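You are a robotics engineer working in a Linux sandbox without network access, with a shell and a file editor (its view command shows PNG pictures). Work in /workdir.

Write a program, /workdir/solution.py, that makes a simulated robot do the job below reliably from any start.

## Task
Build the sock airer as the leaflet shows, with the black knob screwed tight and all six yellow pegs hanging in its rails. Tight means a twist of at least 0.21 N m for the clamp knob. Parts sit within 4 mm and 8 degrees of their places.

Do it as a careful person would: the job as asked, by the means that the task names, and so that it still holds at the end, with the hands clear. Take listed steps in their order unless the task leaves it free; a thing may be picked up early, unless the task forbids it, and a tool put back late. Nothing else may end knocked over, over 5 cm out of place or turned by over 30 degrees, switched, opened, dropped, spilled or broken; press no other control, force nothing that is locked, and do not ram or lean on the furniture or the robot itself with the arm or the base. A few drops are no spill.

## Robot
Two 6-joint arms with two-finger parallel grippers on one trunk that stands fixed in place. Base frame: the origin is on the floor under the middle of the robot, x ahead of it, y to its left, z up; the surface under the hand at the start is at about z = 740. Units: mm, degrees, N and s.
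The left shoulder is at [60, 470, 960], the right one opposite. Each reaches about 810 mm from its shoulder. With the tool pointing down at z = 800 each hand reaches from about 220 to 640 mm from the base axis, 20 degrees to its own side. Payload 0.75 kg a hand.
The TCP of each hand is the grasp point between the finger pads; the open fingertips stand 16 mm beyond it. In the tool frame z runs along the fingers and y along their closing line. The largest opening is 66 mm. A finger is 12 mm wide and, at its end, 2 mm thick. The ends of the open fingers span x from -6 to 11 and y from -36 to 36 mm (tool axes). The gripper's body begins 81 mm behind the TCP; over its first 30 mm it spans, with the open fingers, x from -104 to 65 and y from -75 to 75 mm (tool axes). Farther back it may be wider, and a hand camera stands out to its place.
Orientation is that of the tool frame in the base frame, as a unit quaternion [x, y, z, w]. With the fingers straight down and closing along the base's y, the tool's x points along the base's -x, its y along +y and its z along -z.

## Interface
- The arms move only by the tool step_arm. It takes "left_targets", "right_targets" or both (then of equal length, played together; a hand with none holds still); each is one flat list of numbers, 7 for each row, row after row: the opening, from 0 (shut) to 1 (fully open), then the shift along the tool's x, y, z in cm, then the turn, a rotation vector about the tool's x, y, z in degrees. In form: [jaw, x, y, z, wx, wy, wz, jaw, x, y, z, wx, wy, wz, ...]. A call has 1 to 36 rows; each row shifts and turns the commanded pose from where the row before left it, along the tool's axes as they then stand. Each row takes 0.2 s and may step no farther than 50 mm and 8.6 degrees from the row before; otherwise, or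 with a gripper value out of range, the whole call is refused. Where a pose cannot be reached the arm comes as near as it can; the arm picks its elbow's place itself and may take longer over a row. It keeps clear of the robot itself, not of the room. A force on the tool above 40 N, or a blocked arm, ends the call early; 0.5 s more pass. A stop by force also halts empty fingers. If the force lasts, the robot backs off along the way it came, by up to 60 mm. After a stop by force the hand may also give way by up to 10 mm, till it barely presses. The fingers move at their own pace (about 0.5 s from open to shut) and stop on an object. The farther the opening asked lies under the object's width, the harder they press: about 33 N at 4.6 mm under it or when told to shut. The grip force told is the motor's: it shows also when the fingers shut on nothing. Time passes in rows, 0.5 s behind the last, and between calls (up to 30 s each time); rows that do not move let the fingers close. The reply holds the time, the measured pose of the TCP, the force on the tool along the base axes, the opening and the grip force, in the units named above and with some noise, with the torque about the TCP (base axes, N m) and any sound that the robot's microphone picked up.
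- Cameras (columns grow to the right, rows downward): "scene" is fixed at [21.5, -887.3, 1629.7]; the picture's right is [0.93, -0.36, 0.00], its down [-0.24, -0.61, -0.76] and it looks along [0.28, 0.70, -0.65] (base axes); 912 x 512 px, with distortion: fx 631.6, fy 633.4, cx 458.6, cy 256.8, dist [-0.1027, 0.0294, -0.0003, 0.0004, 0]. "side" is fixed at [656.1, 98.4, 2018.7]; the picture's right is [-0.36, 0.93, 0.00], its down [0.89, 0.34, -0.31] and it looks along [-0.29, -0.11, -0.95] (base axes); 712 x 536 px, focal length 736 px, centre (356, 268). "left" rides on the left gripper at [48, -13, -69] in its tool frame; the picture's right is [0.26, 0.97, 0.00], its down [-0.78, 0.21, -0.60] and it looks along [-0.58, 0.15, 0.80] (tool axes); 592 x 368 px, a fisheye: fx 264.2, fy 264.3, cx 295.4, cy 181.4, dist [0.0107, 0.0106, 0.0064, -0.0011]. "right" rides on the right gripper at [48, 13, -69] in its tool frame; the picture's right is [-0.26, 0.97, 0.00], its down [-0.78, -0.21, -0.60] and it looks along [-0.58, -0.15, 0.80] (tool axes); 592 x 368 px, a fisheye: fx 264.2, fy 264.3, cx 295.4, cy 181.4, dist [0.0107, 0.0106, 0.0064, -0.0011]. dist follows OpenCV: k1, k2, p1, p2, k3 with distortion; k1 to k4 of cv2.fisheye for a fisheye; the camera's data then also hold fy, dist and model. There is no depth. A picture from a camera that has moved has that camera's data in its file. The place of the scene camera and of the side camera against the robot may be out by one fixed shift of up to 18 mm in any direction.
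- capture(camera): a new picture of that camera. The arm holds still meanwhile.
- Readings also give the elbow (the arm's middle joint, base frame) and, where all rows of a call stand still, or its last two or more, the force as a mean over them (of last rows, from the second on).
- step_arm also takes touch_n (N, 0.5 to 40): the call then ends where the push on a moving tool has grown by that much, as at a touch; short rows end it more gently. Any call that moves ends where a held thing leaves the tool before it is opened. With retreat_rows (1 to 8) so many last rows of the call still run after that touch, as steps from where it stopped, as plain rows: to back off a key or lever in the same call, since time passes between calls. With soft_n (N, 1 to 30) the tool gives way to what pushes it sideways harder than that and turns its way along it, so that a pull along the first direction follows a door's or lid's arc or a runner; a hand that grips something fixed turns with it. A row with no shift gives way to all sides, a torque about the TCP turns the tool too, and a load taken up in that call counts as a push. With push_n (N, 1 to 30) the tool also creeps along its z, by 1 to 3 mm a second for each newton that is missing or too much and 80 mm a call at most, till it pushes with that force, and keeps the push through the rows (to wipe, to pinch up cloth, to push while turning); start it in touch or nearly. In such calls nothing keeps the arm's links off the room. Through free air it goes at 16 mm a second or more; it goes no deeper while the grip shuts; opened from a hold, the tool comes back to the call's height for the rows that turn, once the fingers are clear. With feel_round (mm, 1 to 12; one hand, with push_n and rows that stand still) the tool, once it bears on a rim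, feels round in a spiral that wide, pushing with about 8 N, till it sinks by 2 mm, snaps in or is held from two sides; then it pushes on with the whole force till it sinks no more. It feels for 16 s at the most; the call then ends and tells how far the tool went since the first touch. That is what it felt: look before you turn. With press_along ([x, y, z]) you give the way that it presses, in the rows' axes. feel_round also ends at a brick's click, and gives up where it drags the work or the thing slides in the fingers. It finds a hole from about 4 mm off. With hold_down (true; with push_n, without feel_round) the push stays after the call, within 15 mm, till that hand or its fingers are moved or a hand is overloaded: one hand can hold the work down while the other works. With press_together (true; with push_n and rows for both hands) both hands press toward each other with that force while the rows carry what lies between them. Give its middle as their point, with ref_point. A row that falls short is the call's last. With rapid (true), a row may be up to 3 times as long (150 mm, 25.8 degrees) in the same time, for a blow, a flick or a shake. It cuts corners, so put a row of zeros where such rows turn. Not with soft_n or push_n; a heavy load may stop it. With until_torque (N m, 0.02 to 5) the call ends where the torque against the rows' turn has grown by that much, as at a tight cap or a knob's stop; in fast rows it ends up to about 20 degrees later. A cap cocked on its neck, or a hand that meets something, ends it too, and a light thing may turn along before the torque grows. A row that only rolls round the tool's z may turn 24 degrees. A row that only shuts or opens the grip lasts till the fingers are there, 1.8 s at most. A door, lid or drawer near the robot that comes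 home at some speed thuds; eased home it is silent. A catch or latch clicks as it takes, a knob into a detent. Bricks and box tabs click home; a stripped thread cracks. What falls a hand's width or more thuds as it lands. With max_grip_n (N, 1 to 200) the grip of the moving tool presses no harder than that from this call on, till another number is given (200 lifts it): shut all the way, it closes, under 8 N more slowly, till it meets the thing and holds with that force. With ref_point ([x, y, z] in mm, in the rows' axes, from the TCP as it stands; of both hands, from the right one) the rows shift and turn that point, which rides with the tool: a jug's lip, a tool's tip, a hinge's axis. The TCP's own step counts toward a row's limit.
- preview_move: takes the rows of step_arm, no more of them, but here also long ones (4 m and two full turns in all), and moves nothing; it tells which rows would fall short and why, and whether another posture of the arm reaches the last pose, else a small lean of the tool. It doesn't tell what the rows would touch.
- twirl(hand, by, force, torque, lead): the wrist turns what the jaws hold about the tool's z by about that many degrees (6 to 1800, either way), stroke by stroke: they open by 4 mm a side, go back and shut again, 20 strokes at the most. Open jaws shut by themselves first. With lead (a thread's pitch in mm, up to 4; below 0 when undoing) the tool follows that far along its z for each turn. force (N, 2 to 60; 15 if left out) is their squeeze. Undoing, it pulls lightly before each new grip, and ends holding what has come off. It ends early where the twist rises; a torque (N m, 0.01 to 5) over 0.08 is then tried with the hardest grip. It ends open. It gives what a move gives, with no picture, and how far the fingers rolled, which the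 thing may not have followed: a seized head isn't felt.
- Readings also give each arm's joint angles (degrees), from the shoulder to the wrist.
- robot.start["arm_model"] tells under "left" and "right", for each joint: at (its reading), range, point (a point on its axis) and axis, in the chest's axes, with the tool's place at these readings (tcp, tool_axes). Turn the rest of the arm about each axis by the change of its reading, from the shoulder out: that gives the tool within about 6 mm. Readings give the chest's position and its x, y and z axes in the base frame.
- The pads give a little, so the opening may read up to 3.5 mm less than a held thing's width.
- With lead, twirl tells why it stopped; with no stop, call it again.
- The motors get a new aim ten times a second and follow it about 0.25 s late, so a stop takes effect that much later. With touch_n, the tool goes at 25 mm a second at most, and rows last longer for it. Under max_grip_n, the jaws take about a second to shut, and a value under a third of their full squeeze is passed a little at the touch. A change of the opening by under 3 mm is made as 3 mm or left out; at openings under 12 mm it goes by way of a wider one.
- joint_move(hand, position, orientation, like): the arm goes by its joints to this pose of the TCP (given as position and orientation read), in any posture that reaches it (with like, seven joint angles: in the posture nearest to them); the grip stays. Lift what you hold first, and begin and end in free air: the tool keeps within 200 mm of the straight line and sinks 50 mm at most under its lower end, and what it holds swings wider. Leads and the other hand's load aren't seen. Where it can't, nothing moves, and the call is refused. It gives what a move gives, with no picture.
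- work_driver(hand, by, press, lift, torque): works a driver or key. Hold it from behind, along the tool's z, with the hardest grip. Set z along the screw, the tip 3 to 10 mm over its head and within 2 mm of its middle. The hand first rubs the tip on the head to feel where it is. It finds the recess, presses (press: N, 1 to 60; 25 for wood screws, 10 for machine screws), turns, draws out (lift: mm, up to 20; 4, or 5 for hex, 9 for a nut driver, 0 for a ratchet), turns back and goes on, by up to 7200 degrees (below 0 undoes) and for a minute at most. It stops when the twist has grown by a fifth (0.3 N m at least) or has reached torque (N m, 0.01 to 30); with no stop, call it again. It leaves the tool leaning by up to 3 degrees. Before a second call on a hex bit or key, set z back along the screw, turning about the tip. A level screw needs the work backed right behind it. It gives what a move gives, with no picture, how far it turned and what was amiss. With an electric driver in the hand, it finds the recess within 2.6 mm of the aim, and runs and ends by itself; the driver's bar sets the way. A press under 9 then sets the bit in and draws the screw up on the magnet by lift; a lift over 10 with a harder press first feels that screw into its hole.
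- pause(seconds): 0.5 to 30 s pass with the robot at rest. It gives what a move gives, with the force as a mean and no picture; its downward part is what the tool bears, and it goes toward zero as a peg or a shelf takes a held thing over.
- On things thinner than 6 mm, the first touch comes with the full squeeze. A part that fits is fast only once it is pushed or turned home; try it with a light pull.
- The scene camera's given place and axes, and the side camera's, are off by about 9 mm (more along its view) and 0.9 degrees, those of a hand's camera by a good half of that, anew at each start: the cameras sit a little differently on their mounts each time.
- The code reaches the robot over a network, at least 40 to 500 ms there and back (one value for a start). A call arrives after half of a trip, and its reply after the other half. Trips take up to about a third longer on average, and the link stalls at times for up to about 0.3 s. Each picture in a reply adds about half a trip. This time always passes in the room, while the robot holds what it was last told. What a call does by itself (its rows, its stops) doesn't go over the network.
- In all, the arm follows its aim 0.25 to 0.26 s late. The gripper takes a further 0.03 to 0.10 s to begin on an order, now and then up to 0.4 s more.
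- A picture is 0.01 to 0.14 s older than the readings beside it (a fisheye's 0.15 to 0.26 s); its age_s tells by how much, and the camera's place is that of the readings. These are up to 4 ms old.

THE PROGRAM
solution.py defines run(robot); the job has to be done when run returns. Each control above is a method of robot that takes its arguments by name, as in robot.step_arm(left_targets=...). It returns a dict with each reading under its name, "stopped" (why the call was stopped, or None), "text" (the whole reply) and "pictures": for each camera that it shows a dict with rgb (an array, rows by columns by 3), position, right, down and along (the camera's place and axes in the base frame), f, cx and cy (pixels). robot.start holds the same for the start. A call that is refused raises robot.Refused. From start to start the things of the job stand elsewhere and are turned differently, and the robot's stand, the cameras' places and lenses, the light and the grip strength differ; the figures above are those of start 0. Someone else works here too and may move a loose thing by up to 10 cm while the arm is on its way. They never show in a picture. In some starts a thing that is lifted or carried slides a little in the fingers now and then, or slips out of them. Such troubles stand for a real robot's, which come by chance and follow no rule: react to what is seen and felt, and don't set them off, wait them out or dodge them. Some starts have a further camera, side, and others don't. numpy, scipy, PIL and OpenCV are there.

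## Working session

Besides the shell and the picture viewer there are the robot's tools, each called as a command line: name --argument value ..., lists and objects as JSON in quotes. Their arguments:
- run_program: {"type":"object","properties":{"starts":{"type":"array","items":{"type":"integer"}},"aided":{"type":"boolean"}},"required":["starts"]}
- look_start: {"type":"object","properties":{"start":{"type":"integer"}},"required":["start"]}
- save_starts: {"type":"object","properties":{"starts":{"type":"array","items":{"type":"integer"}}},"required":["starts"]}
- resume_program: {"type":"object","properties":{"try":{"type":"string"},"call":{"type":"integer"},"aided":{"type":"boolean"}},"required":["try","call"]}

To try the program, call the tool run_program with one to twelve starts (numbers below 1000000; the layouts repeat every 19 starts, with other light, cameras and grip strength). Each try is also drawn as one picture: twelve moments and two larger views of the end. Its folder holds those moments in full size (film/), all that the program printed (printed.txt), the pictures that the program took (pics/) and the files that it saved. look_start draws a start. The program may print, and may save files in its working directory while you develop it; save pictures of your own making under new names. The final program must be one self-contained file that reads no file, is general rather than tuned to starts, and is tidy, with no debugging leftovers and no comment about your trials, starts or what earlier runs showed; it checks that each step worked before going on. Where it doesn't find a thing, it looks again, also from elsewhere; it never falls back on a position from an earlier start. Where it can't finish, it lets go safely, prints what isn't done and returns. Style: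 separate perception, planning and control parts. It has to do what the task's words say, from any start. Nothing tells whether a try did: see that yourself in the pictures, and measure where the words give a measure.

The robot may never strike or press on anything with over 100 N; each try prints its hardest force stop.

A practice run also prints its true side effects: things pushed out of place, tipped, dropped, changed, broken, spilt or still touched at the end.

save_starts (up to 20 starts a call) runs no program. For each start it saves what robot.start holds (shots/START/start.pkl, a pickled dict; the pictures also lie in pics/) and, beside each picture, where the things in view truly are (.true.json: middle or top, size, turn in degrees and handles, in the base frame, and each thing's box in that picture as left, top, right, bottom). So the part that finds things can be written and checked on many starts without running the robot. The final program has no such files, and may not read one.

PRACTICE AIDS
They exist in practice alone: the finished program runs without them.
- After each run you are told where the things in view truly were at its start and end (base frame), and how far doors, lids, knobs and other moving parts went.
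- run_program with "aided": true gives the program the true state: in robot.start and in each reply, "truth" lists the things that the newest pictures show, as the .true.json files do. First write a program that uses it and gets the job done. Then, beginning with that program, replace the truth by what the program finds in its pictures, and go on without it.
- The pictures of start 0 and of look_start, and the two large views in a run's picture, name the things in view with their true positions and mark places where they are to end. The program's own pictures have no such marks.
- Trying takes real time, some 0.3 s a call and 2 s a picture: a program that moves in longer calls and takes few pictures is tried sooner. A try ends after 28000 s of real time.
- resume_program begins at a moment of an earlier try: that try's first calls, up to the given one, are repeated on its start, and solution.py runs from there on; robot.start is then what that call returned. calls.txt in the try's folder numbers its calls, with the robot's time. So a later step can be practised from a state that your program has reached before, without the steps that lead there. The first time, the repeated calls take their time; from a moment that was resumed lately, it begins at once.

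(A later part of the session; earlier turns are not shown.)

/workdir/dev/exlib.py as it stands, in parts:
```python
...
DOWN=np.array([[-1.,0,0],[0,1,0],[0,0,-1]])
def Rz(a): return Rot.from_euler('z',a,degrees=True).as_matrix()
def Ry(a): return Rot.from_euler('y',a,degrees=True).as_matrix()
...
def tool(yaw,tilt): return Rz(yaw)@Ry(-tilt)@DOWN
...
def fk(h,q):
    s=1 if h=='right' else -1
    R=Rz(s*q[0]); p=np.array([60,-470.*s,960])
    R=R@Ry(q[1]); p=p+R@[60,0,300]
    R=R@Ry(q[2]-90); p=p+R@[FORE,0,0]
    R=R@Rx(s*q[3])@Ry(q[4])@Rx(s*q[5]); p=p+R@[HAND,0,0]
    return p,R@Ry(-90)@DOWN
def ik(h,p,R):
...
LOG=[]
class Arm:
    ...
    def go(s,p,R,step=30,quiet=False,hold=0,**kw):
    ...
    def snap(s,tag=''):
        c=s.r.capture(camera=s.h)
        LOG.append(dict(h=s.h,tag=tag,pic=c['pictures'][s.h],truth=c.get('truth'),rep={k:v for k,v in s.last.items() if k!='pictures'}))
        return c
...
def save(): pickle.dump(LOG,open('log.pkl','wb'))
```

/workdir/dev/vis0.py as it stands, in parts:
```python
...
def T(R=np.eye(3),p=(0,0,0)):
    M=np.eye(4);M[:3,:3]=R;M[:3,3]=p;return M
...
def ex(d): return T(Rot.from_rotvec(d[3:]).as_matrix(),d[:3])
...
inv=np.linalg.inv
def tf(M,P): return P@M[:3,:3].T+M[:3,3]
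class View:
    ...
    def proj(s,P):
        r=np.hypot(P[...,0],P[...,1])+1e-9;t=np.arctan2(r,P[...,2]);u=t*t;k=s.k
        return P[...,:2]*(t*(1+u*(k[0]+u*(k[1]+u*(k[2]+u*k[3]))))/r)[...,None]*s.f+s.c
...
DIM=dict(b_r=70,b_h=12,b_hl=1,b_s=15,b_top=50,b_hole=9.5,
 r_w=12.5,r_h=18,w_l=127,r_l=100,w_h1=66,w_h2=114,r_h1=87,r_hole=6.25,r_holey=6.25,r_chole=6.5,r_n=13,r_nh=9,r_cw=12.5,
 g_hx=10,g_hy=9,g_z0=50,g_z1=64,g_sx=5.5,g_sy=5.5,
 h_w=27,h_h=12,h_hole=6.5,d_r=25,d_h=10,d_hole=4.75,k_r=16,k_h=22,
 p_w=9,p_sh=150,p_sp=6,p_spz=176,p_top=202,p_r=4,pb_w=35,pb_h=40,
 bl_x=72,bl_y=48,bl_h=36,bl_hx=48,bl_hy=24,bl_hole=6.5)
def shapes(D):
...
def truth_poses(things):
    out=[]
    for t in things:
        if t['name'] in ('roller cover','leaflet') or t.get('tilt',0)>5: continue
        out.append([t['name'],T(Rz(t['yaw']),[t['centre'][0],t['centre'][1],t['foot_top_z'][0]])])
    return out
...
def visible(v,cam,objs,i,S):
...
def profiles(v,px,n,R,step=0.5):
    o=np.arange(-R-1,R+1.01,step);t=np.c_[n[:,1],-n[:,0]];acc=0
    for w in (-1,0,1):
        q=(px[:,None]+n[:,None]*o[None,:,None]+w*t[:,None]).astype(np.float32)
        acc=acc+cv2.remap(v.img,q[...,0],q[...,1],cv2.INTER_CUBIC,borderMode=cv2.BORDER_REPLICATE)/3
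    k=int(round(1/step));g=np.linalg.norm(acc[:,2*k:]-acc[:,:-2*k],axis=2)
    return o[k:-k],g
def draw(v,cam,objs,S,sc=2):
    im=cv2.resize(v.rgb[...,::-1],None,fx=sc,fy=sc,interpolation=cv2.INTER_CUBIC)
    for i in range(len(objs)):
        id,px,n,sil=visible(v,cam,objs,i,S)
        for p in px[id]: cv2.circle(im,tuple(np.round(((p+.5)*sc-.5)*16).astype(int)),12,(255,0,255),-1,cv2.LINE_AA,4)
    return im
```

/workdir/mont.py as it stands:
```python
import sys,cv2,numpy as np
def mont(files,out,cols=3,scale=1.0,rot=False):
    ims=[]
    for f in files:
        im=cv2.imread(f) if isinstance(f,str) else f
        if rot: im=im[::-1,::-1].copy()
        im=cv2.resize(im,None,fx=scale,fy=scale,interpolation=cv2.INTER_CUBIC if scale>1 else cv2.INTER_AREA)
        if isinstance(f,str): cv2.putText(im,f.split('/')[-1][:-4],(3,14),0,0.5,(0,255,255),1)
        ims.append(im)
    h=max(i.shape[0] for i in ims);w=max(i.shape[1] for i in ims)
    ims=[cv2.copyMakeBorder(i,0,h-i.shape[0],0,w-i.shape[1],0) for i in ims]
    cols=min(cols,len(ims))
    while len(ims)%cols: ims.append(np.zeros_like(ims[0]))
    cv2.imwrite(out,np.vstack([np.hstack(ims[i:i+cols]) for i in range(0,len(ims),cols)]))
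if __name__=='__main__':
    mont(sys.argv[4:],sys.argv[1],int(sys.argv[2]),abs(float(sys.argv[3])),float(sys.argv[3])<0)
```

View /workdir/view/a.png

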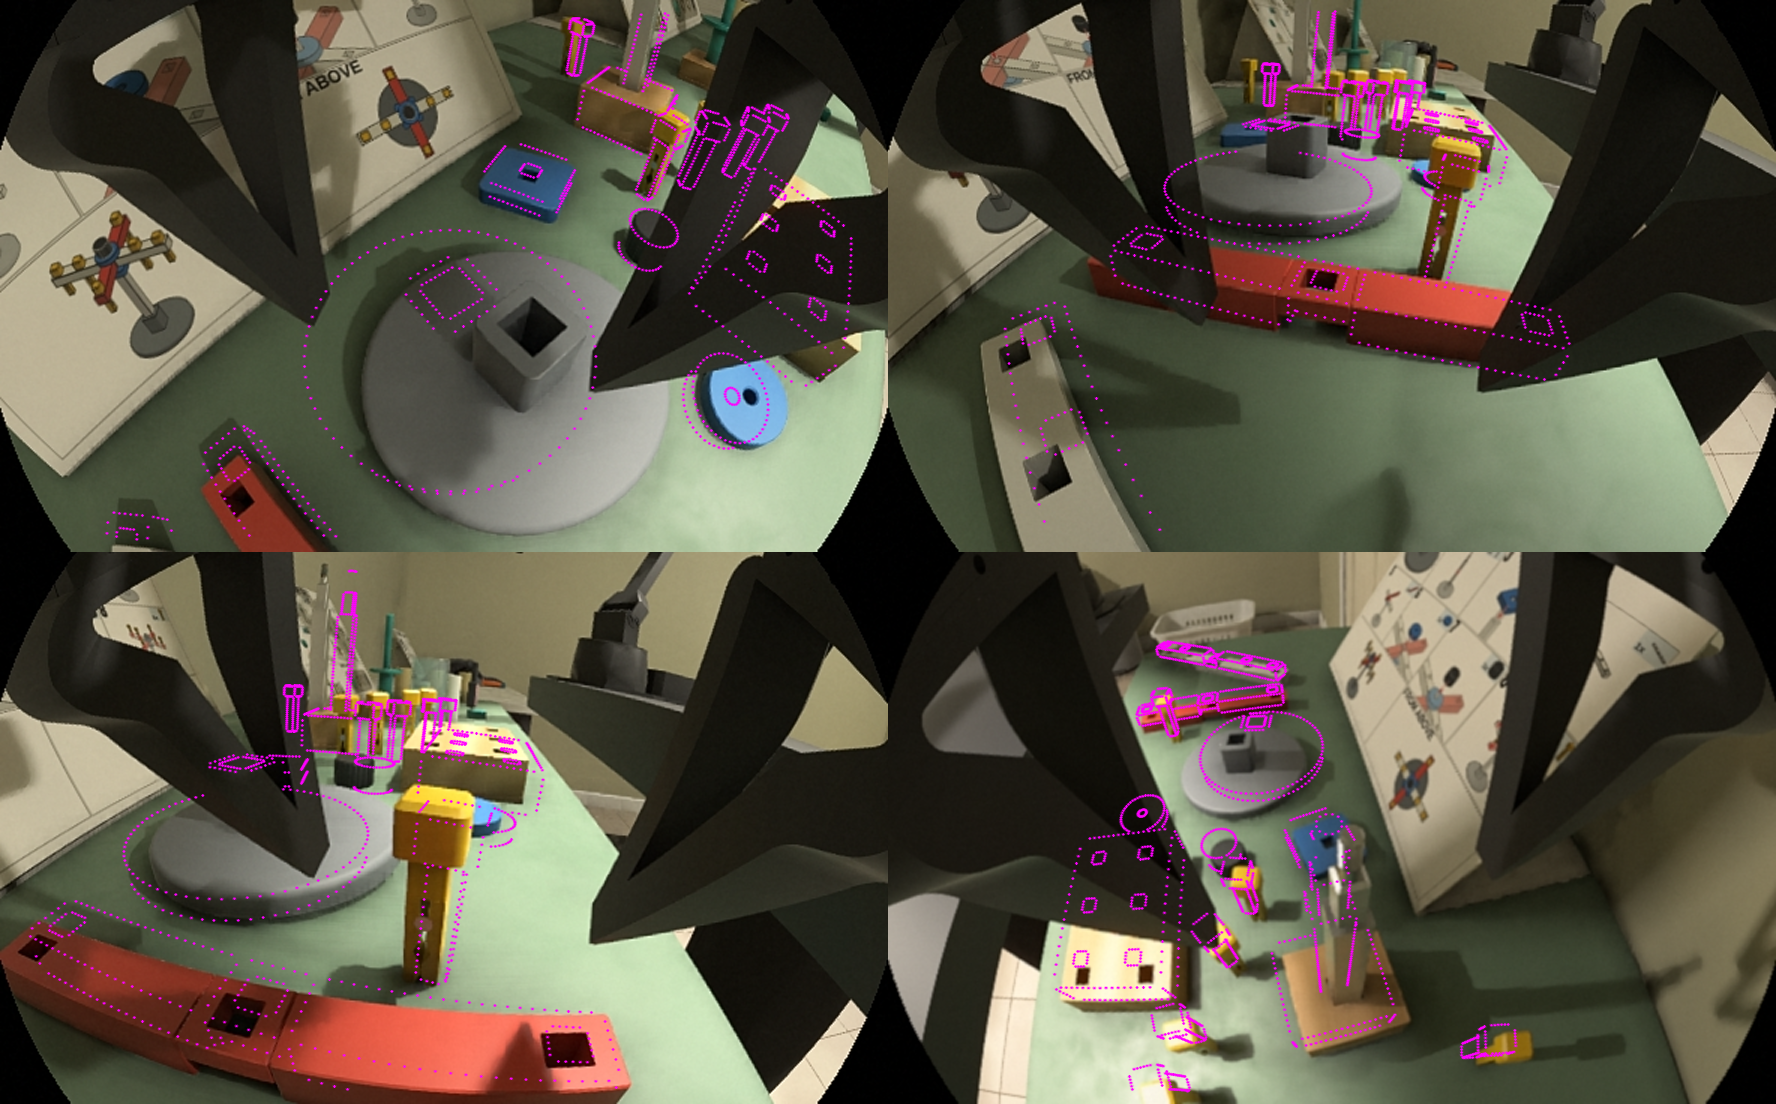

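```bash
cd /workdir; cat > dev/ex3.py <<'EOF'
def path_ok(a,p,R):
    rv=Rot.from_matrix(a.R.T@R).as_rotvec()
    if np.linalg.norm(rv)>2.4: return False
    for t in np.linspace(0.1,1,10):
        pp=a.p+(p-a.p)*t;RR=a.R@Rot.from_rotvec(rv*t).as_matrix()
        q=ik(a.h,pp,RR)
        if q is None or q[4]<25 or q[4]>115 or abs(q[5])>160 or q[1]>62 or q[2]<35 or abs(q[3])>70: return False
        if np.linalg.norm(pp[:2]-POST)<210 and pp[2]<1000: return False
    return True
def run(robot):
    global POST
    tr={t['name']:t for t in robot.start['truth']}
    POST=np.array(tr['airer post']['centre'][:2]);B=np.array(tr['airer base']['centre'])
    L=Arm(robot,'left');Rr=Arm(robot,'right')
    rng=np.random.default_rng(1)
    park={'left':[250,420,1050],'right':[250,-420,1050]}
    Rr.go(park['right'],DOWN)
    for a,sg in ((L,1),(Rr,-1)):
        n=0
        while n<26:
            p=np.array([rng.uniform(330,520),sg*rng.uniform(-30,330),rng.uniform(880,1040)])
            R=Rz(-sg*rng.uniform(-70,150))@Ry(-rng.uniform(-30,30))@DOWN
            if not path_ok(a,p,R): continue
            c=p+R@[48,0,-69];d=R@[-.58,0,.8];g=c+d*(c[2]-750)/-d[2]
            if d[2]>-0.55 or not(330<g[0]<600 and B[1]-330<g[1]<B[1]+250): continue
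            a.go(p,R,quiet=True,hold=1);a.snap('cal');n+=1
        a.go([420,sg*130,1030],a.R,quiet=True);a.go([420,sg*130,1030],tool(-sg*20,0),quiet=True)
        a.go([480,sg*90,1000],tool(-sg*20,20),quiet=True)
        for j in (1,.75,.5,.25,0,1):
            a.jaw=j;a.go(a.p,a.R,quiet=True,hold=3);a.snap('jaw');print(j,a.last[a.h+'_width'])
        if a is L:
            a.go([380,130,1000],tool(-45,0),quiet=True)
            a.go([380,110,900],tool(-45,0),quiet=True)
            q0=ik('left',a.p,a.R)
            for j in range(6):
                q=q0.copy()
                for d in [3]+[-.25,-.25,-.25,-.25,-.5,-.5,-.5,-.5,-1,-1]+[.5,.5,.5,.5]:
                    q[j]+=d;a.go(*fk('left',q),quiet=True);LOG[-1].update(j=j,q=q.copy())
                    if j in(0,3,4,5) and abs(d)>.3 or d==3 or j==0: a.snap('fr%d'%j)
            a.go([380,130,1000],tool(-45,0),quiet=True)
        a.go(park[a.h],DOWN)
    save()
EOF
cat dev/exlib.py dev/ex3.py > solution.py
```

```text
(no output)
```

run_program --starts '[10,2]' --aided true

```text
start 10: the program ran to its end; ended at 252 s after 280 calls; force stops 0; side effects: none; picture: runs/004_start10/film.png
truly, at the start (base frame, mm): airer base middle [508.0, -53.0, 765.0], turned -171.0 degrees; airer post middle [555.0, -277.0, 847.0], turned -88.0 degrees; square hub middle [542.0, -373.0, 746.0], turned -123.0 degrees; white rail middle [534.0, 197.0, 749.0], turned 166.0 degrees; red rail middle [474.0, 96.0, 749.0], turned -3.0 degrees; sock peg middle [506.0, -184.0, 773.0], turned 21.0 degrees; sock peg middle [482.0, -184.0, 748.0], turned 149.0 degrees; sock peg middle [360.0, -386.0, 773.0], turned 10.0 degrees; sock peg middle [409.0, -363.0, 773.0], turned 26.0 degrees; sock peg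 middle [616.0, -199.0, 773.0], turned 110.0 degrees; sock peg middle [623.0, -335.0, 773.0], turned 51.0 degrees; round clamp disc middle [353.0, -19.0, 745.0], turned -178.0 degrees; clamp knob middle [375.0, -113.0, 751.0], turned 148.0 degrees; peg block middle [405.0, -245.0, 758.0], turned -90.0 degrees; roller cover middle [460.0, -465.0, 793.0], turned 90.0 degrees; post block middle [555.0, -277.0, 760.0], turned -88.0 degrees
truly, at the end (base frame, mm): airer base middle [508.0, -53.0, 765.0], turned -171.0 degrees; airer post middle [555.0, -277.0, 847.0], turned -88.0 degrees; square hub middle [542.0, -373.0, 746.0], turned -123.0 degrees; white rail middle [534.0, 197.0, 749.0], turned 166.0 degrees; red rail middle [474.0, 96.0, 749.0], turned -3.0 degrees; sock peg middle [506.0, -184.0, 773.0], turned 21.0 degrees; sock peg middle [482.0, -184.0, 748.0], turned 149.0 degrees; sock peg middle [360.0, -386.0, 773.0], turned 10.0 degrees; sock peg middle [409.0, -363.0, 773.0], turned 26.0 degrees; sock peg middle [616.0, -199.0, 773.0], turned 110.0 degrees; sock peg middle [623.0, -335.0, 773.0], turned 51.0 degrees; round clamp disc middle [353.0, -19.0, 745.0], turned -178.0 degrees; clamp knob middle [375.0, -113.0, 751.0], turned 148.0 degrees; roller cover middle [460.0, -465.0, 793.0], turned 90.0 degrees; spool middle [430.0, -560.0, 781.0], turned 90.0 degrees; peg block middle [405.0, -245.0, 758.0], turned -90.0 degrees
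right cmd [ 250. -420. 1050.] err [2.7 2.4 0.8] [ 0.2 -0.1 -0.1] F [5.6, 3.1, 2.6] t 2.0 None []
1 65.9
0.75 50.0
0.5 33.0
0.25 17.0
0 0.0
1 65.9
left cmd [ 250.  420. 1050.] err [ 3.9 -2.7 -1.9] [-0.7 -0.1 -0.7] F [5.3, -1.5, 3.3] t 166.8 None []
1 65.9
0.75 50.0
0.5 33.0
0.25 17.0
0 0.0
1 65.9
right cmd [ 250. -420. 1050.] err [1.9 0.1 0.5] [ 0.3 -0.5 -0.1] F [5.4, 2.7, 2.3] t 252.3 None []

start 2: the program ran to its end; ended at 259 s after 280 calls; force stops 0; side effects: none; picture: runs/004_start2/film.png
truly, at the start (base frame, mm): airer base middle [467.0, 68.0, 765.0], turned 174.0 degrees; airer post middle [465.0, -212.0, 847.0], turned -110.0 degrees; square hub middle [454.0, -61.0, 746.0], turned 78.0 degrees; white rail middle [453.0, 297.0, 749.0], turned 35.0 degrees; red rail middle [440.0, 180.0, 749.0], turned 1.0 degrees; sock peg middle [525.0, -128.0, 773.0], turned 135.0 degrees; sock peg middle [284.0, -161.0, 773.0], turned -93.0 degrees; sock peg middle [379.0, -248.0, 773.0], turned -54.0 degrees; sock peg middle [287.0, -102.0, 773.0], turned 61.0 degrees; sock peg middle [495.0, -342.0, 773.0], turned 6.0 degrees; sock peg middle [552.0, -44.0, 773.0], turned 7.0 degrees; round clamp disc middle [329.0, 118.0, 745.0], turned 78.0 degrees; clamp knob middle [343.0, 0.0, 751.0], turned -156.0 degrees; peg block middle [355.0, -145.0, 758.0], turned -90.0 degrees; roller cover middle [410.0, -365.0, 793.0], turned 90.0 degrees; post block middle [465.0, -212.0, 760.0], turned -110.0 degrees
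truly, at the end (base frame, mm): airer base middle [467.0, 68.0, 765.0], turned 174.0 degrees; airer post middle [465.0, -212.0, 847.0], turned -110.0 degrees; square hub middle [454.0, -61.0, 746.0], turned 78.0 degrees; white rail middle [453.0, 297.0, 749.0], turned 35.0 degrees; red rail middle [440.0, 180.0, 749.0], turned 1.0 degrees; sock peg middle [525.0, -128.0, 773.0], turned 135.0 degrees; sock peg middle [284.0, -161.0, 773.0], turned -93.0 degrees; sock peg middle [379.0, -248.0, 773.0], turned -54.0 degrees; sock peg middle [287.0, -102.0, 773.0], turned 61.0 degrees; sock peg middle [495.0, -342.0, 773.0], turned 6.0 degrees; sock peg middle [552.0, -44.0, 773.0], turned 7.0 degrees; round clamp disc middle [329.0, 118.0, 745.0], turned 78.0 degrees; clamp knob middle [343.0, 0.0, 751.0], turned -156.0 degrees; roller cover middle [410.0, -365.0, 793.0], turned 90.0 degrees; spool middle [380.0, -460.0, 781.0], turned 90.0 degrees; end cap middle [330.0, -550.0, 748.0], turned 90.0 degrees
right cmd [ 250. -420. 1050.] err [2.3 2.9 0.7] [ 0.2  0.  -0.1] F [7.2, 1.4, 3.3] t 2.4 None []
1 65.9
0.75 49.9
0.5 33.1
0.25 17.2
0 0.0
1 65.5
left cmd [ 250.  420. 1050.] err [ 2.5 -1.9 -0.2] [-0.5  0.  -0.3] F [7.0, -2.6, 2.3] t 176.5 None []
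1 65.9
0.75 49.9
0.5 33.1
0.25 17.2
0 0.0
1 65.5
right cmd [ 250. -420. 1050.] err [ 2.   1.3 -0.3] [ 0.3 -0.3  0. ] F [6.4, 1.5, 3.6] t 259.4 None []
```

```bash
cd /workdir; cat > /tmp/a.py <<'EOF'
import pickle,sys,json
sys.path[:0]=['dev','.']
from exlib import *
np.set_printoptions(suppress=True,linewidth=200,precision=2)
for run in ('004_start10','004_start2'):
    Lg=pickle.load(open(f'runs/{run}/log.pkl','rb'))
    for j in range(6):
        E=[e for e in Lg if e.get('j')==j]
        Q=np.array([ik('left',np.array(e['rep']['left_position']),Rot.from_quat(e['rep']['left_orientation']).as_matrix()) for e in E])
        if j==0: print('cmd ',np.array([e['q'][j] for e in E])-E[0]['q'][j])
        print(j,'lag',np.array([e['q'][j] for e in E])-Q[:,j])
    for h in ('left','right'):
        E=[e for e in Lg if 'p' in e and e['h']==h and 'j' not in e][1:28]
        Qc=np.array([ik(h,e['p'],e['R']) for e in E]);Q=np.array([ik(h,np.array(e['rep'][h+'_position']),Rot.from_quat(e['rep'][h+'_orientation']).as_matrix()) for e in E])
        lag=Qc-Q;sg=np.sign(np.diff(Qc,axis=0))
        print(h)
        for j in range(6):
            l=lag[1:,j];s=sg[:,j];print('  ',j,'pos %.2f±%.2f neg %.2f±%.2f'%(np.median(l[s>0]),l[s>0].std(),np.median(l[s<0]),l[s<0].std()))
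EOF
python3 /tmp/a.py
```

```text
cmd  [ 0.   -0.25 -0.5  -0.75 -1.   -1.5  -2.   -2.5  -3.   -4.   -5.   -4.5  -4.   -3.5  -3.  ]
0 lag [ 0.12 -0.18 -0.38 -0.28 -0.26 -0.16 -0.29 -0.2  -0.23 -0.27 -0.16 -0.    0.07 -0.    0.04]
1 lag [ 1.07  0.64  0.45  0.21 -0.21 -0.66 -1.18 -1.53 -1.48 -1.45 -1.37 -0.86 -0.31  0.1   0.68]
2 lag [ 0.56  0.07 -0.13  0.01  0.03 -0.11 -0.04 -0.13 -0.1  -0.41 -0.04  0.35  0.17 -0.03 -0.11]
3 lag [ 0.24 -0.17 -0.26  0.04 -0.21 -0.55  0.03 -0.31 -0.54 -0.46 -0.28  0.17  0.4   0.09 -0.11]
4 lag [ 0.04 -0.43 -0.06 -0.32 -0.11 -0.42 -0.38 -0.19  0.18 -0.27  0.19  0.26  0.5   0.8   0.83]
5 lag [ 0.18 -0.11 -0.09 -0.34 -0.01 -0.02 -0.02 -0.09 -0.04 -0.08 -0.08  0.35  0.6   0.43  0.24]
left
   0 pos 0.15±0.13 neg -0.03±0.14
   1 pos 0.71±0.28 neg -1.57±0.40
   2 pos 0.45±0.47 neg -0.07±0.60
   3 pos -0.22±0.29 neg -0.35±0.33
   4 pos 0.01±0.40 neg -0.20±0.32
   5 pos 0.44±0.38 neg -0.01±0.15
right
   0 pos 0.08±0.08 neg -0.17±0.15
   1 pos 0.34±0.88 neg -1.61±0.31
   2 pos 0.45±0.29 neg -0.05±0.66
   3 pos 0.44±0.24 neg 0.28±0.19
   4 pos -0.06±0.45 neg -0.32±0.36
   5 pos 0.16±0.19 neg -0.50±0.16
cmd  [ 0.   -0.25 -0.5  -0.75 -1.   -1.5  -2.   -2.5  -3.   -4.   -5.   -4.5  -4.   -3.5  -3.  ]
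0 lag [ 0.23 -0.08 -0.31 -0.35 -0.34 -0.2  -0.34 -0.22 -0.15 -0.15 -0.15  0.16  0.28  0.17  0.18]
1 lag [ 1.03  0.67  0.44  0.22 -0.04 -0.55 -1.05 -1.58 -1.54 -1.7  -1.56 -0.99 -0.45  0.08  0.58]
2 lag [ 0.64  0.03 -0.21 -0.47 -0.31 -0.73 -0.9  -0.93 -0.83 -0.59 -0.69 -0.13  0.19  0.06  0.12]
3 lag [ 0.51  0.16 -0.04 -0.08 -0.22 -0.07 -0.08 -0.42 -0.27 -0.19 -0.17 -0.05  0.18  0.36  0.21]
4 lag [ 0.13 -0.22 -0.22 -0.45 -0.57 -0.06 -0.08 -0.56 -0.22 -0.19 -0.46 -0.01  0.16  0.15  0.36]
5 lag [ 0.15  0.08 -0.17 -0.24 -0.24 -0.02 -0.   -0.29 -0.43 -0.19 -0.42  0.07  0.21  0.31  0.55]
left
   0 pos 0.21±0.13 neg -0.03±0.15
   1 pos 0.51±0.87 neg -1.45±0.43
   2 pos 0.61±0.44 neg -0.11±0.48
   3 pos -0.07±0.24 neg -0.35±0.22
   4 pos -0.19±0.37 neg -0.39±0.30
   5 pos 0.44±0.29 neg -0.06±0.26
right
   0 pos 0.21±0.14 neg 0.02±0.09
   1 pos 0.63±0.48 neg -1.40±0.26
   2 pos 0.36±0.40 neg -0.47±0.52
   3 pos -0.01±0.16 neg -0.22±0.23
   4 pos 0.18±0.36 neg -0.21±0.15
   5 pos 0.33±0.20 neg -0.19±0.18
```

```bash
cd /workdir; cat > /tmp/a.py <<'EOF'
import pickle,sys,json
sys.path[:0]=['dev','.']
from exlib import *
np.set_printoptions(suppress=True,linewidth=200,precision=2)
for run in ('004_start10',):
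    Lg=pickle.load(open(f'runs/{run}/log.pkl','rb'))
    for j in (0,1,4):
      for k,e in enumerate(Lg):
        if e.get('j')!=j: continue
        r=e['rep'];p=np.array(r['left_position']);q=np.array(r['left_joint angles'])[[0,1,3,4,5,6]]
        s=''
        if 'pic' in Lg[k+1]:
            c=Lg[k+1]['pic'];Rc=Rot.from_matrix(np.c_[c['right'],c['down'],c['along']]).as_matrix();R=Rot.from_quat(r['left_orientation']).as_matrix()
            s=str(R.T@(c['position']-p))+str(Rot.from_matrix(R.T@Rc).as_rotvec(degrees=True))
        print(j,e['q'],q,p,ik('left',p,Rot.from_quat(r['left_orientation']).as_matrix())-q,s)
EOF
python3 /tmp/a.py
```

```text
0 [51.37 28.75 79.6  -0.   71.65  3.37] [51.3 27.7 80.2  0.  71.4  3.2] [360.5  95.7 906. ] [-0.05 -0.15  0.22 -0.01 -0.14  0.04] [ 47.71 -13.71 -69.44][-31.14 -24.1   72.53]
0 [51.12 28.75 79.6  -0.   71.65  3.37] [51.3 27.8 80.   0.  71.6  3.1] [360.4  94.8 906.5] [-0.   -0.09  0.05  0.05 -0.03 -0.08] [ 47.97 -13.14 -69.14][-31.27 -24.11  72.36]
0 [50.87 28.75 79.6  -0.   71.65  3.37] [51.2 27.9 79.9  0.  71.7  3.3] [361.1  95.2 905.7] [ 0.05 -0.08  0.13 -0.06 -0.16  0.07] [ 47.93 -13.27 -69.23][-31.12 -24.1   72.47]
0 [50.62 28.75 79.6  -0.   71.65  3.37] [50.9 28.  79.8  0.  71.7  3.2] [363.7  96.6 906. ] [ 0.   -0.1   0.03 -0.06 -0.04  0.07] [ 48.35 -13.   -69.13][-31.15 -24.08  72.41]
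0 [50.37 28.75 79.6  -0.   71.65  3.37] [50.6 28.  79.7  0.  71.7  3.2] [365.5  98.1 905.8] [ 0.02 -0.09  0.15 -0.06 -0.08  0.15] [ 48.14 -12.82 -69.33][-31.17 -24.16  72.45]
0 [49.87 28.75 79.6  -0.   71.65  3.37] [50.  28.  79.7  0.  71.6  3.1] [369.3 101.1 905.6] [ 0.02 -0.16  0.31  0.   -0.22 -0.  ] [ 47.86 -13.43 -69.64][-31.14 -24.04  72.43]
0 [49.37 28.75 79.6  -0.   71.65  3.37] [49.7 28.1 79.6  0.  71.7  3.1] [371.9 103.  905.5] [-0.04 -0.1   0.17 -0.05 -0.08  0.06] [ 48.28 -13.16 -69.23][-31.18 -24.12  72.39]
0 [48.87 28.75 79.6  -0.   71.65  3.37] [49.  28.1 79.6  0.  71.4  3.1] [376.3 105.5 905.5] [ 0.07 -0.09  0.15 -0.05 -0.03  0.08] [ 47.97 -13.08 -69.14][-31.16 -24.17  72.46]
0 [48.37 28.75 79.6  -0.   71.65  3.37] [48.6 28.1 79.6  0.  71.4  3.1] [379.2 107.7 905.2] [-0.01 -0.06  0.15  0.07 -0.12 -0.07] [ 48.34 -13.26 -69.66][-31.24 -24.03  72.4 ]
0 [47.37 28.75 79.6  -0.   71.65  3.37] [47.6 28.2 79.5  0.  71.5  3.1] [385.5 113.3 905.4] [ 0.03 -0.13  0.17 -0.04 -0.11  0.13] [ 48.37 -13.02 -69.34][-31.15 -24.14  72.44]
0 [46.37 28.75 79.6  -0.   71.65  3.37] [46.6 28.2 79.5  0.  71.5  3.1] [392.1 119.3 905.3] [-0.07 -0.14  0.2   0.08 -0.18 -0.03] [ 47.93 -13.39 -69.34][-31.22 -23.98  72.41]
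0 [46.87 28.75 79.6  -0.   71.65  3.37] [46.9 28.2 79.5  0.  71.5  3.4] [390.1 117.8 905. ] [-0.03 -0.14  0.26 -0.03 -0.2   0.04] [ 48.12 -13.25 -69.44][-31.12 -24.07  72.42]
0 [47.37 28.75 79.6  -0.   71.65  3.37] [47.3 28.2 79.6  0.  71.5  3.4] [387.3 115.5 904.9] [-0.   -0.17  0.24 -0.04 -0.24  0.12] [ 48.03 -13.42 -69.53][-31.09 -24.04  72.54]
0 [47.87 28.75 79.6  -0.   71.65  3.37] [47.9 28.2 79.6  0.  71.7  3.3] [383.5 112.6 905. ] [-0.03 -0.09  0.08 -0.04 -0.11  0.02] [ 48.15 -13.2  -69.02][-31.17 -24.11  72.42]
0 [48.37 28.75 79.6  -0.   71.65  3.37] [48.3 28.2 79.6  0.  71.6  3.3] [380.4 109.7 904.9] [ 0.03 -0.1   0.12  0.06 -0.08 -0.02] [ 48.06 -13.08 -69.14][-31.24 -24.1   72.37]
1 [48.37 31.75 79.6  -0.   71.65  3.37] [48.4 30.8 79.6  0.  71.6  3.2] [378.6 111.9 883.3] [-0.07 -0.11  0.09  0.03 -0.08  0.05] [ 48.03 -13.18 -68.57][-31.19 -24.    72.51]
1 [48.37 31.5  79.6  -0.   71.65  3.37] [48.4 31.  79.6  0.  71.8  3.2] [377.8 112.6 881.8] [-0.03 -0.13  0.1  -0.03 -0.06  0.11] 
1 [48.37 31.25 79.6  -0.   71.65  3.37] [48.4 31.  79.5  0.  71.6  3.2] [378.1 112.1 881.8] [-0.02 -0.2   0.3  -0.03 -0.16  0.01] 
1 [48.37 31.   79.6  -0.   71.65  3.37] [48.4 31.  79.5  0.  71.8  3.2] [377.8 112.4 881.8] [-0.04 -0.21  0.32  0.02 -0.26  0.08] 
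1 [48.37 30.75 79.6  -0.   71.65  3.37] [48.4 31.  79.5  0.  71.6  3.2] [378.3 111.7 881.7] [-0.03 -0.04  0.05  0.02  0.04 -0.01] 
1 [48.37 30.25 79.6  -0.   71.65  3.37] [48.4 31.  79.5  0.  71.8  3.2] [377.8 112.1 881.7] [-0.03 -0.09  0.14  0.08 -0.1   0.07] 
1 [48.37 29.75 79.6  -0.   71.65  3.37] [48.4 31.  79.5  0.  71.8  3.2] [377.9 112.  881.8] [-0.04 -0.07  0.09  0.08 -0.06  0.07] 
1 [48.37 29.25 79.6  -0.   71.65  3.37] [48.4 30.9 79.5  0.1 71.8  3.1] [377.9 112.2 882.5] [-0.03 -0.12  0.2  -0.08 -0.13  0.08] 
1 [48.37 28.75 79.6  -0.   71.65  3.37] [48.4 30.3 79.5  0.  71.8  3.1] [378.5 111.7 887.6] [-0.05 -0.07  0.09  0.03  0.01  0.07] 
1 [48.37 27.75 79.6  -0.   71.65  3.37] [48.3 29.3 79.5  0.2 71.9  3. ] [378.9 110.4 896.3] [ 0.01 -0.09  0.07  0.11 -0.06  0.03] 
1 [48.37 26.75 79.6  -0.   71.65  3.37] [48.3 28.3 79.5  0.  71.8  3. ] [380.1 110.1 904.6] [ 0.05 -0.18  0.24  0.01 -0.17  0.06] 
1 [48.37 27.25 79.6  -0.   71.65  3.37] [48.3 28.3 79.5  0.  71.8  3. ] [380.2 110.1 905. ] [ 0.04 -0.19  0.18  0.01 -0.1   0.05] 
1 [48.37 27.75 79.6  -0.   71.65  3.37] [48.3 28.2 79.5  0.  71.7  3. ] [380.3 110.  905.1] [ 0.06 -0.14  0.24 -0.04 -0.12  0.09] 
1 [48.37 28.25 79.6  -0.   71.65  3.37] [48.3 28.2 79.5  0.  71.5  3. ] [381.  109.3 905.1] [ 0.03 -0.05  0.09  0.01 -0.01  0.04] 
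1 [48.37 28.75 79.6  -0.   71.65  3.37] [48.3 28.2 79.5  0.  71.7  3. ] [380.5 109.6 905.1] [ 0.09 -0.12  0.21 -0.1  -0.21  0.14] 
4 [48.37 28.75 79.6  -0.   74.65  3.37] [48.4 28.6 79.4  0.1 74.7  3. ] [373.  116.9 902.5] [ 0.04 -0.09  0.15 -0.08 -0.09  0.15] [ 48.25 -13.14 -69.46][-31.08 -24.07  72.48]
4 [48.37 28.75 79.6  -0.   74.4   3.37] [48.4 28.6 79.4  0.  74.8  3.1] [373.1 117.3 902.7] [ 0.02 -0.04  0.03 -0.04  0.03  0.05] 
4 [48.37 28.75 79.6  -0.   74.15  3.37] [48.4 28.6 79.3  0.  74.3  3.1] [374.4 115.9 902.8] [ 0.03 -0.1   0.19 -0.08 -0.09  0.07] 
4 [48.37 28.75 79.6  -0.   73.9   3.37] [48.4 28.6 79.3  0.  74.3  3.1] [374.4 115.8 902.8] [ 0.04 -0.09  0.17 -0.08 -0.08  0.08] 
4 [48.37 28.75 79.6  -0.   73.65  3.37] [48.4 28.6 79.3  0.  73.9  3.1] [375.3 114.7 902.4] [ 0.02 -0.06  0.2  -0.03 -0.14  0.05] 
4 [48.37 28.75 79.6  -0.   73.15  3.37] [48.4 28.6 79.3  0.  73.5  3.1] [376.2 113.8 902.5] [ 0.01  0.    0.07 -0.02  0.07  0.04] [ 48.19 -13.25 -69.06][-31.23 -24.19  72.45]
4 [48.37 28.75 79.6  -0.   72.65  3.37] [48.4 28.6 79.3  0.  73.2  3.1] [377.  112.8 902.7] [ 0.02 -0.11  0.21 -0.01 -0.17  0.04] [ 48.06 -13.09 -69.17][-31.15 -24.05  72.47]
4 [48.37 28.75 79.6  -0.   72.15  3.37] [48.4 28.6 79.3  0.  72.4  3.1] [378.8 111.1 902.4] [-0.03 -0.07  0.19  0.05 -0.06 -0.03] [ 47.61 -13.42 -69.09][-31.34 -24.23  72.44]
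4 [48.37 28.75 79.6  -0.   71.65  3.37] [48.4 28.6 79.5  0.  71.5  3.1] [380.1 109.1 901.6] [ 0.05 -0.04  0.11 -0.05 -0.03  0.08] [ 48.01 -12.94 -69.11][-31.19 -24.19  72.44]
4 [48.37 28.75 79.6  -0.   70.65  3.37] [48.4 28.7 79.5  0.  71.1  3.1] [381.  108.1 901.2] [-0.02 -0.17  0.23  0.12 -0.18 -0.04] [ 47.82 -13.23 -69.65][-31.34 -24.16  72.48]
4 [48.37 28.75 79.6  -0.   69.65  3.37] [48.4 28.6 79.5  0.  69.6  3.1] [384.4 104.1 901.5] [ 0.03 -0.06  0.2   0.03 -0.14  0.03] [ 48.1  -13.17 -69.45][-31.16 -24.09  72.44]
4 [48.37 28.75 79.6  -0.   70.15  3.37] [48.4 28.7 79.5  0.  69.9  3.1] [383.6 104.9 901.3] [ 0.06 -0.1   0.11 -0.03 -0.01  0.08] [ 48.15 -13.21 -69.51][-31.18 -24.16  72.41]
4 [48.37 28.75 79.6  -0.   70.65  3.37] [48.4 28.7 79.5  0.  70.2  3.1] [383.  105.7 901.4] [ 0.05 -0.13  0.14 -0.03 -0.05  0.08] [ 48.25 -13.4  -69.19][-31.18 -24.16  72.41]
4 [48.37 28.75 79.6  -0.   71.15  3.37] [48.4 28.6 79.8  0.  70.4  3.2] [381.3 107.6 900. ] [ 0.06 -0.09  0.21 -0.04 -0.05  0.09] [ 48.1  -13.2  -69.35][-31.08 -24.07  72.5 ]
4 [48.37 28.75 79.6  -0.   71.65  3.37] [48.5 28.6 79.8  0.  70.9  3.2] [380.1 108.9 899.7] [-0.04 -0.07  0.23 -0.05 -0.08  0.1 ] [ 48.08 -13.08 -69.42][-31.15 -24.16  72.5 ]
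```

```bash
cd /workdir; cat > dev/fit0.py <<'EOF'
from vis0 import *
from scipy.optimize import minimize
def classes(v):
    f=cv2.GaussianBlur(v.img,(0,0),1)+6;r,g,b=f[...,0],f[...,1],f[...,2]
    return {'red':(r>1.7*g)&(r>1.7*b),'blue':(b>1.35*r)&(b>1.1*g),'yel':(g>2.0*b)&(r>g)&(r<1.6*g),'green':(g>1.08*r)&(g>1.05*b)}
def surface(nm):
    if nm=='red rail': return 'red',np.array([[x,y,14] for x in np.linspace(-95,95,20) for y in(-6,6)])
    if nm=='square hub': return 'blue',np.array([[x,y,9] for x in (-20,-10,10,20) for y in(-20,-10,10,20)])
    if nm=='round clamp disc': return 'blue',np.array([[17*np.cos(a),17*np.sin(a),8] for a in np.arange(14)*.45])
    if nm=='sock peg': return 'yel',np.array([[0,0,z] for z in (10,25,40,52,56,60)])
    if nm=='white rail': return 'ng',np.array([[x,y,14] for x in np.linspace(-120,120,20) for y in(-6,6)])
    if nm=='airer base': return 'ng',np.array([[62*np.cos(a),62*np.sin(a),10] for a in np.arange(30)*.21])
    return None,None
def coarse(v,cam,objs):
    C=classes(v);C['ng']=~C['green']&~C['red']&~C['blue'];pts={}
    for nm,M in objs:
        c,p=surface(nm)
        if c: pts.setdefault(c,[]).append(tf(M,p))
    pts={c:np.vstack(p) for c,p in pts.items()};d=np.zeros(6);piv=T(p=[0,0,85])
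    sc=np.array([5,5,5,.04,.04,.04])
    for sg in (14,7,3):
        maps={c:cv2.GaussianBlur(np.where(v.mask,.3,C[c]).astype(np.float32),(0,0),sg) for c in pts}
        def cost(d):
            I=inv(cam@piv@ex(d*sc)@inv(piv));t=0
            for c,p in pts.items():
                q=v.proj(tf(I,p)).astype(np.float32);t-=cv2.remap(maps[c],q[None,:,0],q[None,:,1],cv2.INTER_LINEAR,borderValue=.3).sum()*(.5 if c=='ng' else 1)
            return t+.35*d@d
        d=minimize(cost,d,method='Nelder-Mead',options=dict(initial_simplex=np.vstack([d,d+np.eye(6)*sg/14]),xatol=.02,fatol=.02,maxfev=400)).x
    return cam@piv@ex(d*sc)@inv(piv)
def match(v,cam,objs,S,sg):
    out=[]
    for i,(nm,M) in enumerate(objs):
        id,px,n,sil=visible(v,cam,objs,i,S)
        if not len(id): continue
        o,g=profiles(v,px[id],n[id],max(3,round(2.5*sg)))
        pk=(g[:,1:-1]>=g[:,:-2])&(g[:,1:-1]>g[:,2:])&(g[:,1:-1]>7)
        w=pk*np.sqrt(g[:,1:-1])*np.exp(-o[1:-1]**2/2/sg**2);k=w.argmax(1)+1;r=np.arange(len(id));ok=w.max(1)>0
        a,b,c=g[r,k-1],g[r,k],g[r,k+1];off=o[k]+.25*(a-c)/np.minimum(a-2*b+c,-1e-6)
        out.append((i,id[ok],(px[id]+n[id]*off[:,None])[ok],n[id][ok],np.minimum(b[ok]/30,1)))
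    return out
def fitcam(v,cam,objs,S,sched=(6,5,4,3,2,2,1.5,1,1,1),prior=None):
    for sg in sched:
        m=match(v,cam,objs,S,sg)
        W=np.vstack([tf(objs[i][1],S[objs[i][0]].P[id]) for i,id,*_ in m]);q=np.vstack([x[2] for x in m]);n=np.vstack([x[3] for x in m]);w0=np.concatenate([x[4] for x in m])
        for it in range(4):
            C=tf(inv(cam),W);p0=v.proj(C);r=((p0-q)*n).sum(1)
            G=np.stack([((v.proj(C+e*.01)-p0)*n).sum(1)/.01 for e in np.eye(3)],1);J=-np.c_[G,np.cross(C,G)]
            w=w0/(1+(r/(sg*.5))**2);H=J.T@(J*w[:,None])+np.diag([.01]*3+[100]*3)
            cam=cam@ex(-np.linalg.solve(H,J.T@(w*r)))
    return cam,(np.abs(r)<.7).mean(),len(r),m
def static_mask(views):
    mx=np.percentile([cv2.GaussianBlur(v.img.max(2),(0,0),1) for v in views],85,axis=0)
    m=(mx<88).astype(np.uint8);m=cv2.morphologyEx(m,cv2.MORPH_OPEN,np.ones((3,3)))
    return cv2.dilate(m,np.ones((9,9)))>0
EOF
cat > /tmp/a.py <<'EOF'
import pickle,sys,json,glob
sys.path[:0]=['dev','.']
from fit0 import *
from mont import mont
np.set_printoptions(suppress=True,linewidth=200,precision=2)
S=shapes(DIM);res={};ims=[]
for s in (10,2):
    Lg=pickle.load(open(f'runs/004_start{s}/log.pkl','rb'))
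    th=[t for t in json.load(open(f'shots/{s}/pics/000_side.true.json'))['things'] if not(t['name']=='sock peg' and t['centre'][2]<760)]
    objs=truth_poses(th);res[s]=dict(objs=objs)
    for h in ('left','right'):
        E=[e for e in Lg if 'pic' in e and e['h']==h and e['tag']!='jaw'];V=[View(e['pic']) for e in E];m=static_mask(V[:26]);out=[]
        for k,(e,v) in enumerate(zip(E,V)):
            v.mask=m
            c0=coarse(v,v.pose,objs) if k<27 else v.pose@inv(V[k-1].pose)@cam
            cam,q,n,_=fitcam(v,c0,objs,S);out.append((v,cam,q,n,e['tag'],e['rep']))
            if k in (3,9) and s==10: ims.append(draw(v,cam,objs,S,1.5))
        print(s,h,np.array([o[2] for o in out[:26]]));res[s][h]=out
pickle.dump(res,open('/tmp/cal.pkl','wb'))
mont(ims,'view/a.png',2,1,True)
EOF
time python3 /tmp/a.py
```

```text
10 left [0.79 0.79 0.76 0.79 0.8  0.77 0.77 0.75 0.78 0.77 0.78 0.76 0.82 0.76 0.74 0.77 0.77 0.78 0.72 0.78 0.79 0.76 0.76 0.71 0.77 0.81]
10 right [0.77 0.75 0.73 0.81 0.79 0.76 0.76 0.74 0.81 0.76 0.77 0.8  0.78 0.83 0.79 0.77 0.8  0.78 0.73 0.78 0.78 0.73 0.79 0.76 0.77 0.75]
2 left [0.78 0.78 0.69 0.72 0.78 0.84 0.76 0.82 0.76 0.81 0.81 0.76 0.79 0.7  0.74 0.76 0.8  0.79 0.73 0.79 0.82 0.71 0.73 0.72 0.78 0.66]
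2 right [0.76 0.78 0.8  0.79 0.8  0.78 0.8  0.75 0.78 0.78 0.8  0.8  0.79 0.79 0.79 0.79 0.79 0.78 0.75 0.79 0.78 0.77 0.78 0.77 0.75 0.8 ]
real	1m2.337s
user	1m0.266s
sys	0m1.885s
```

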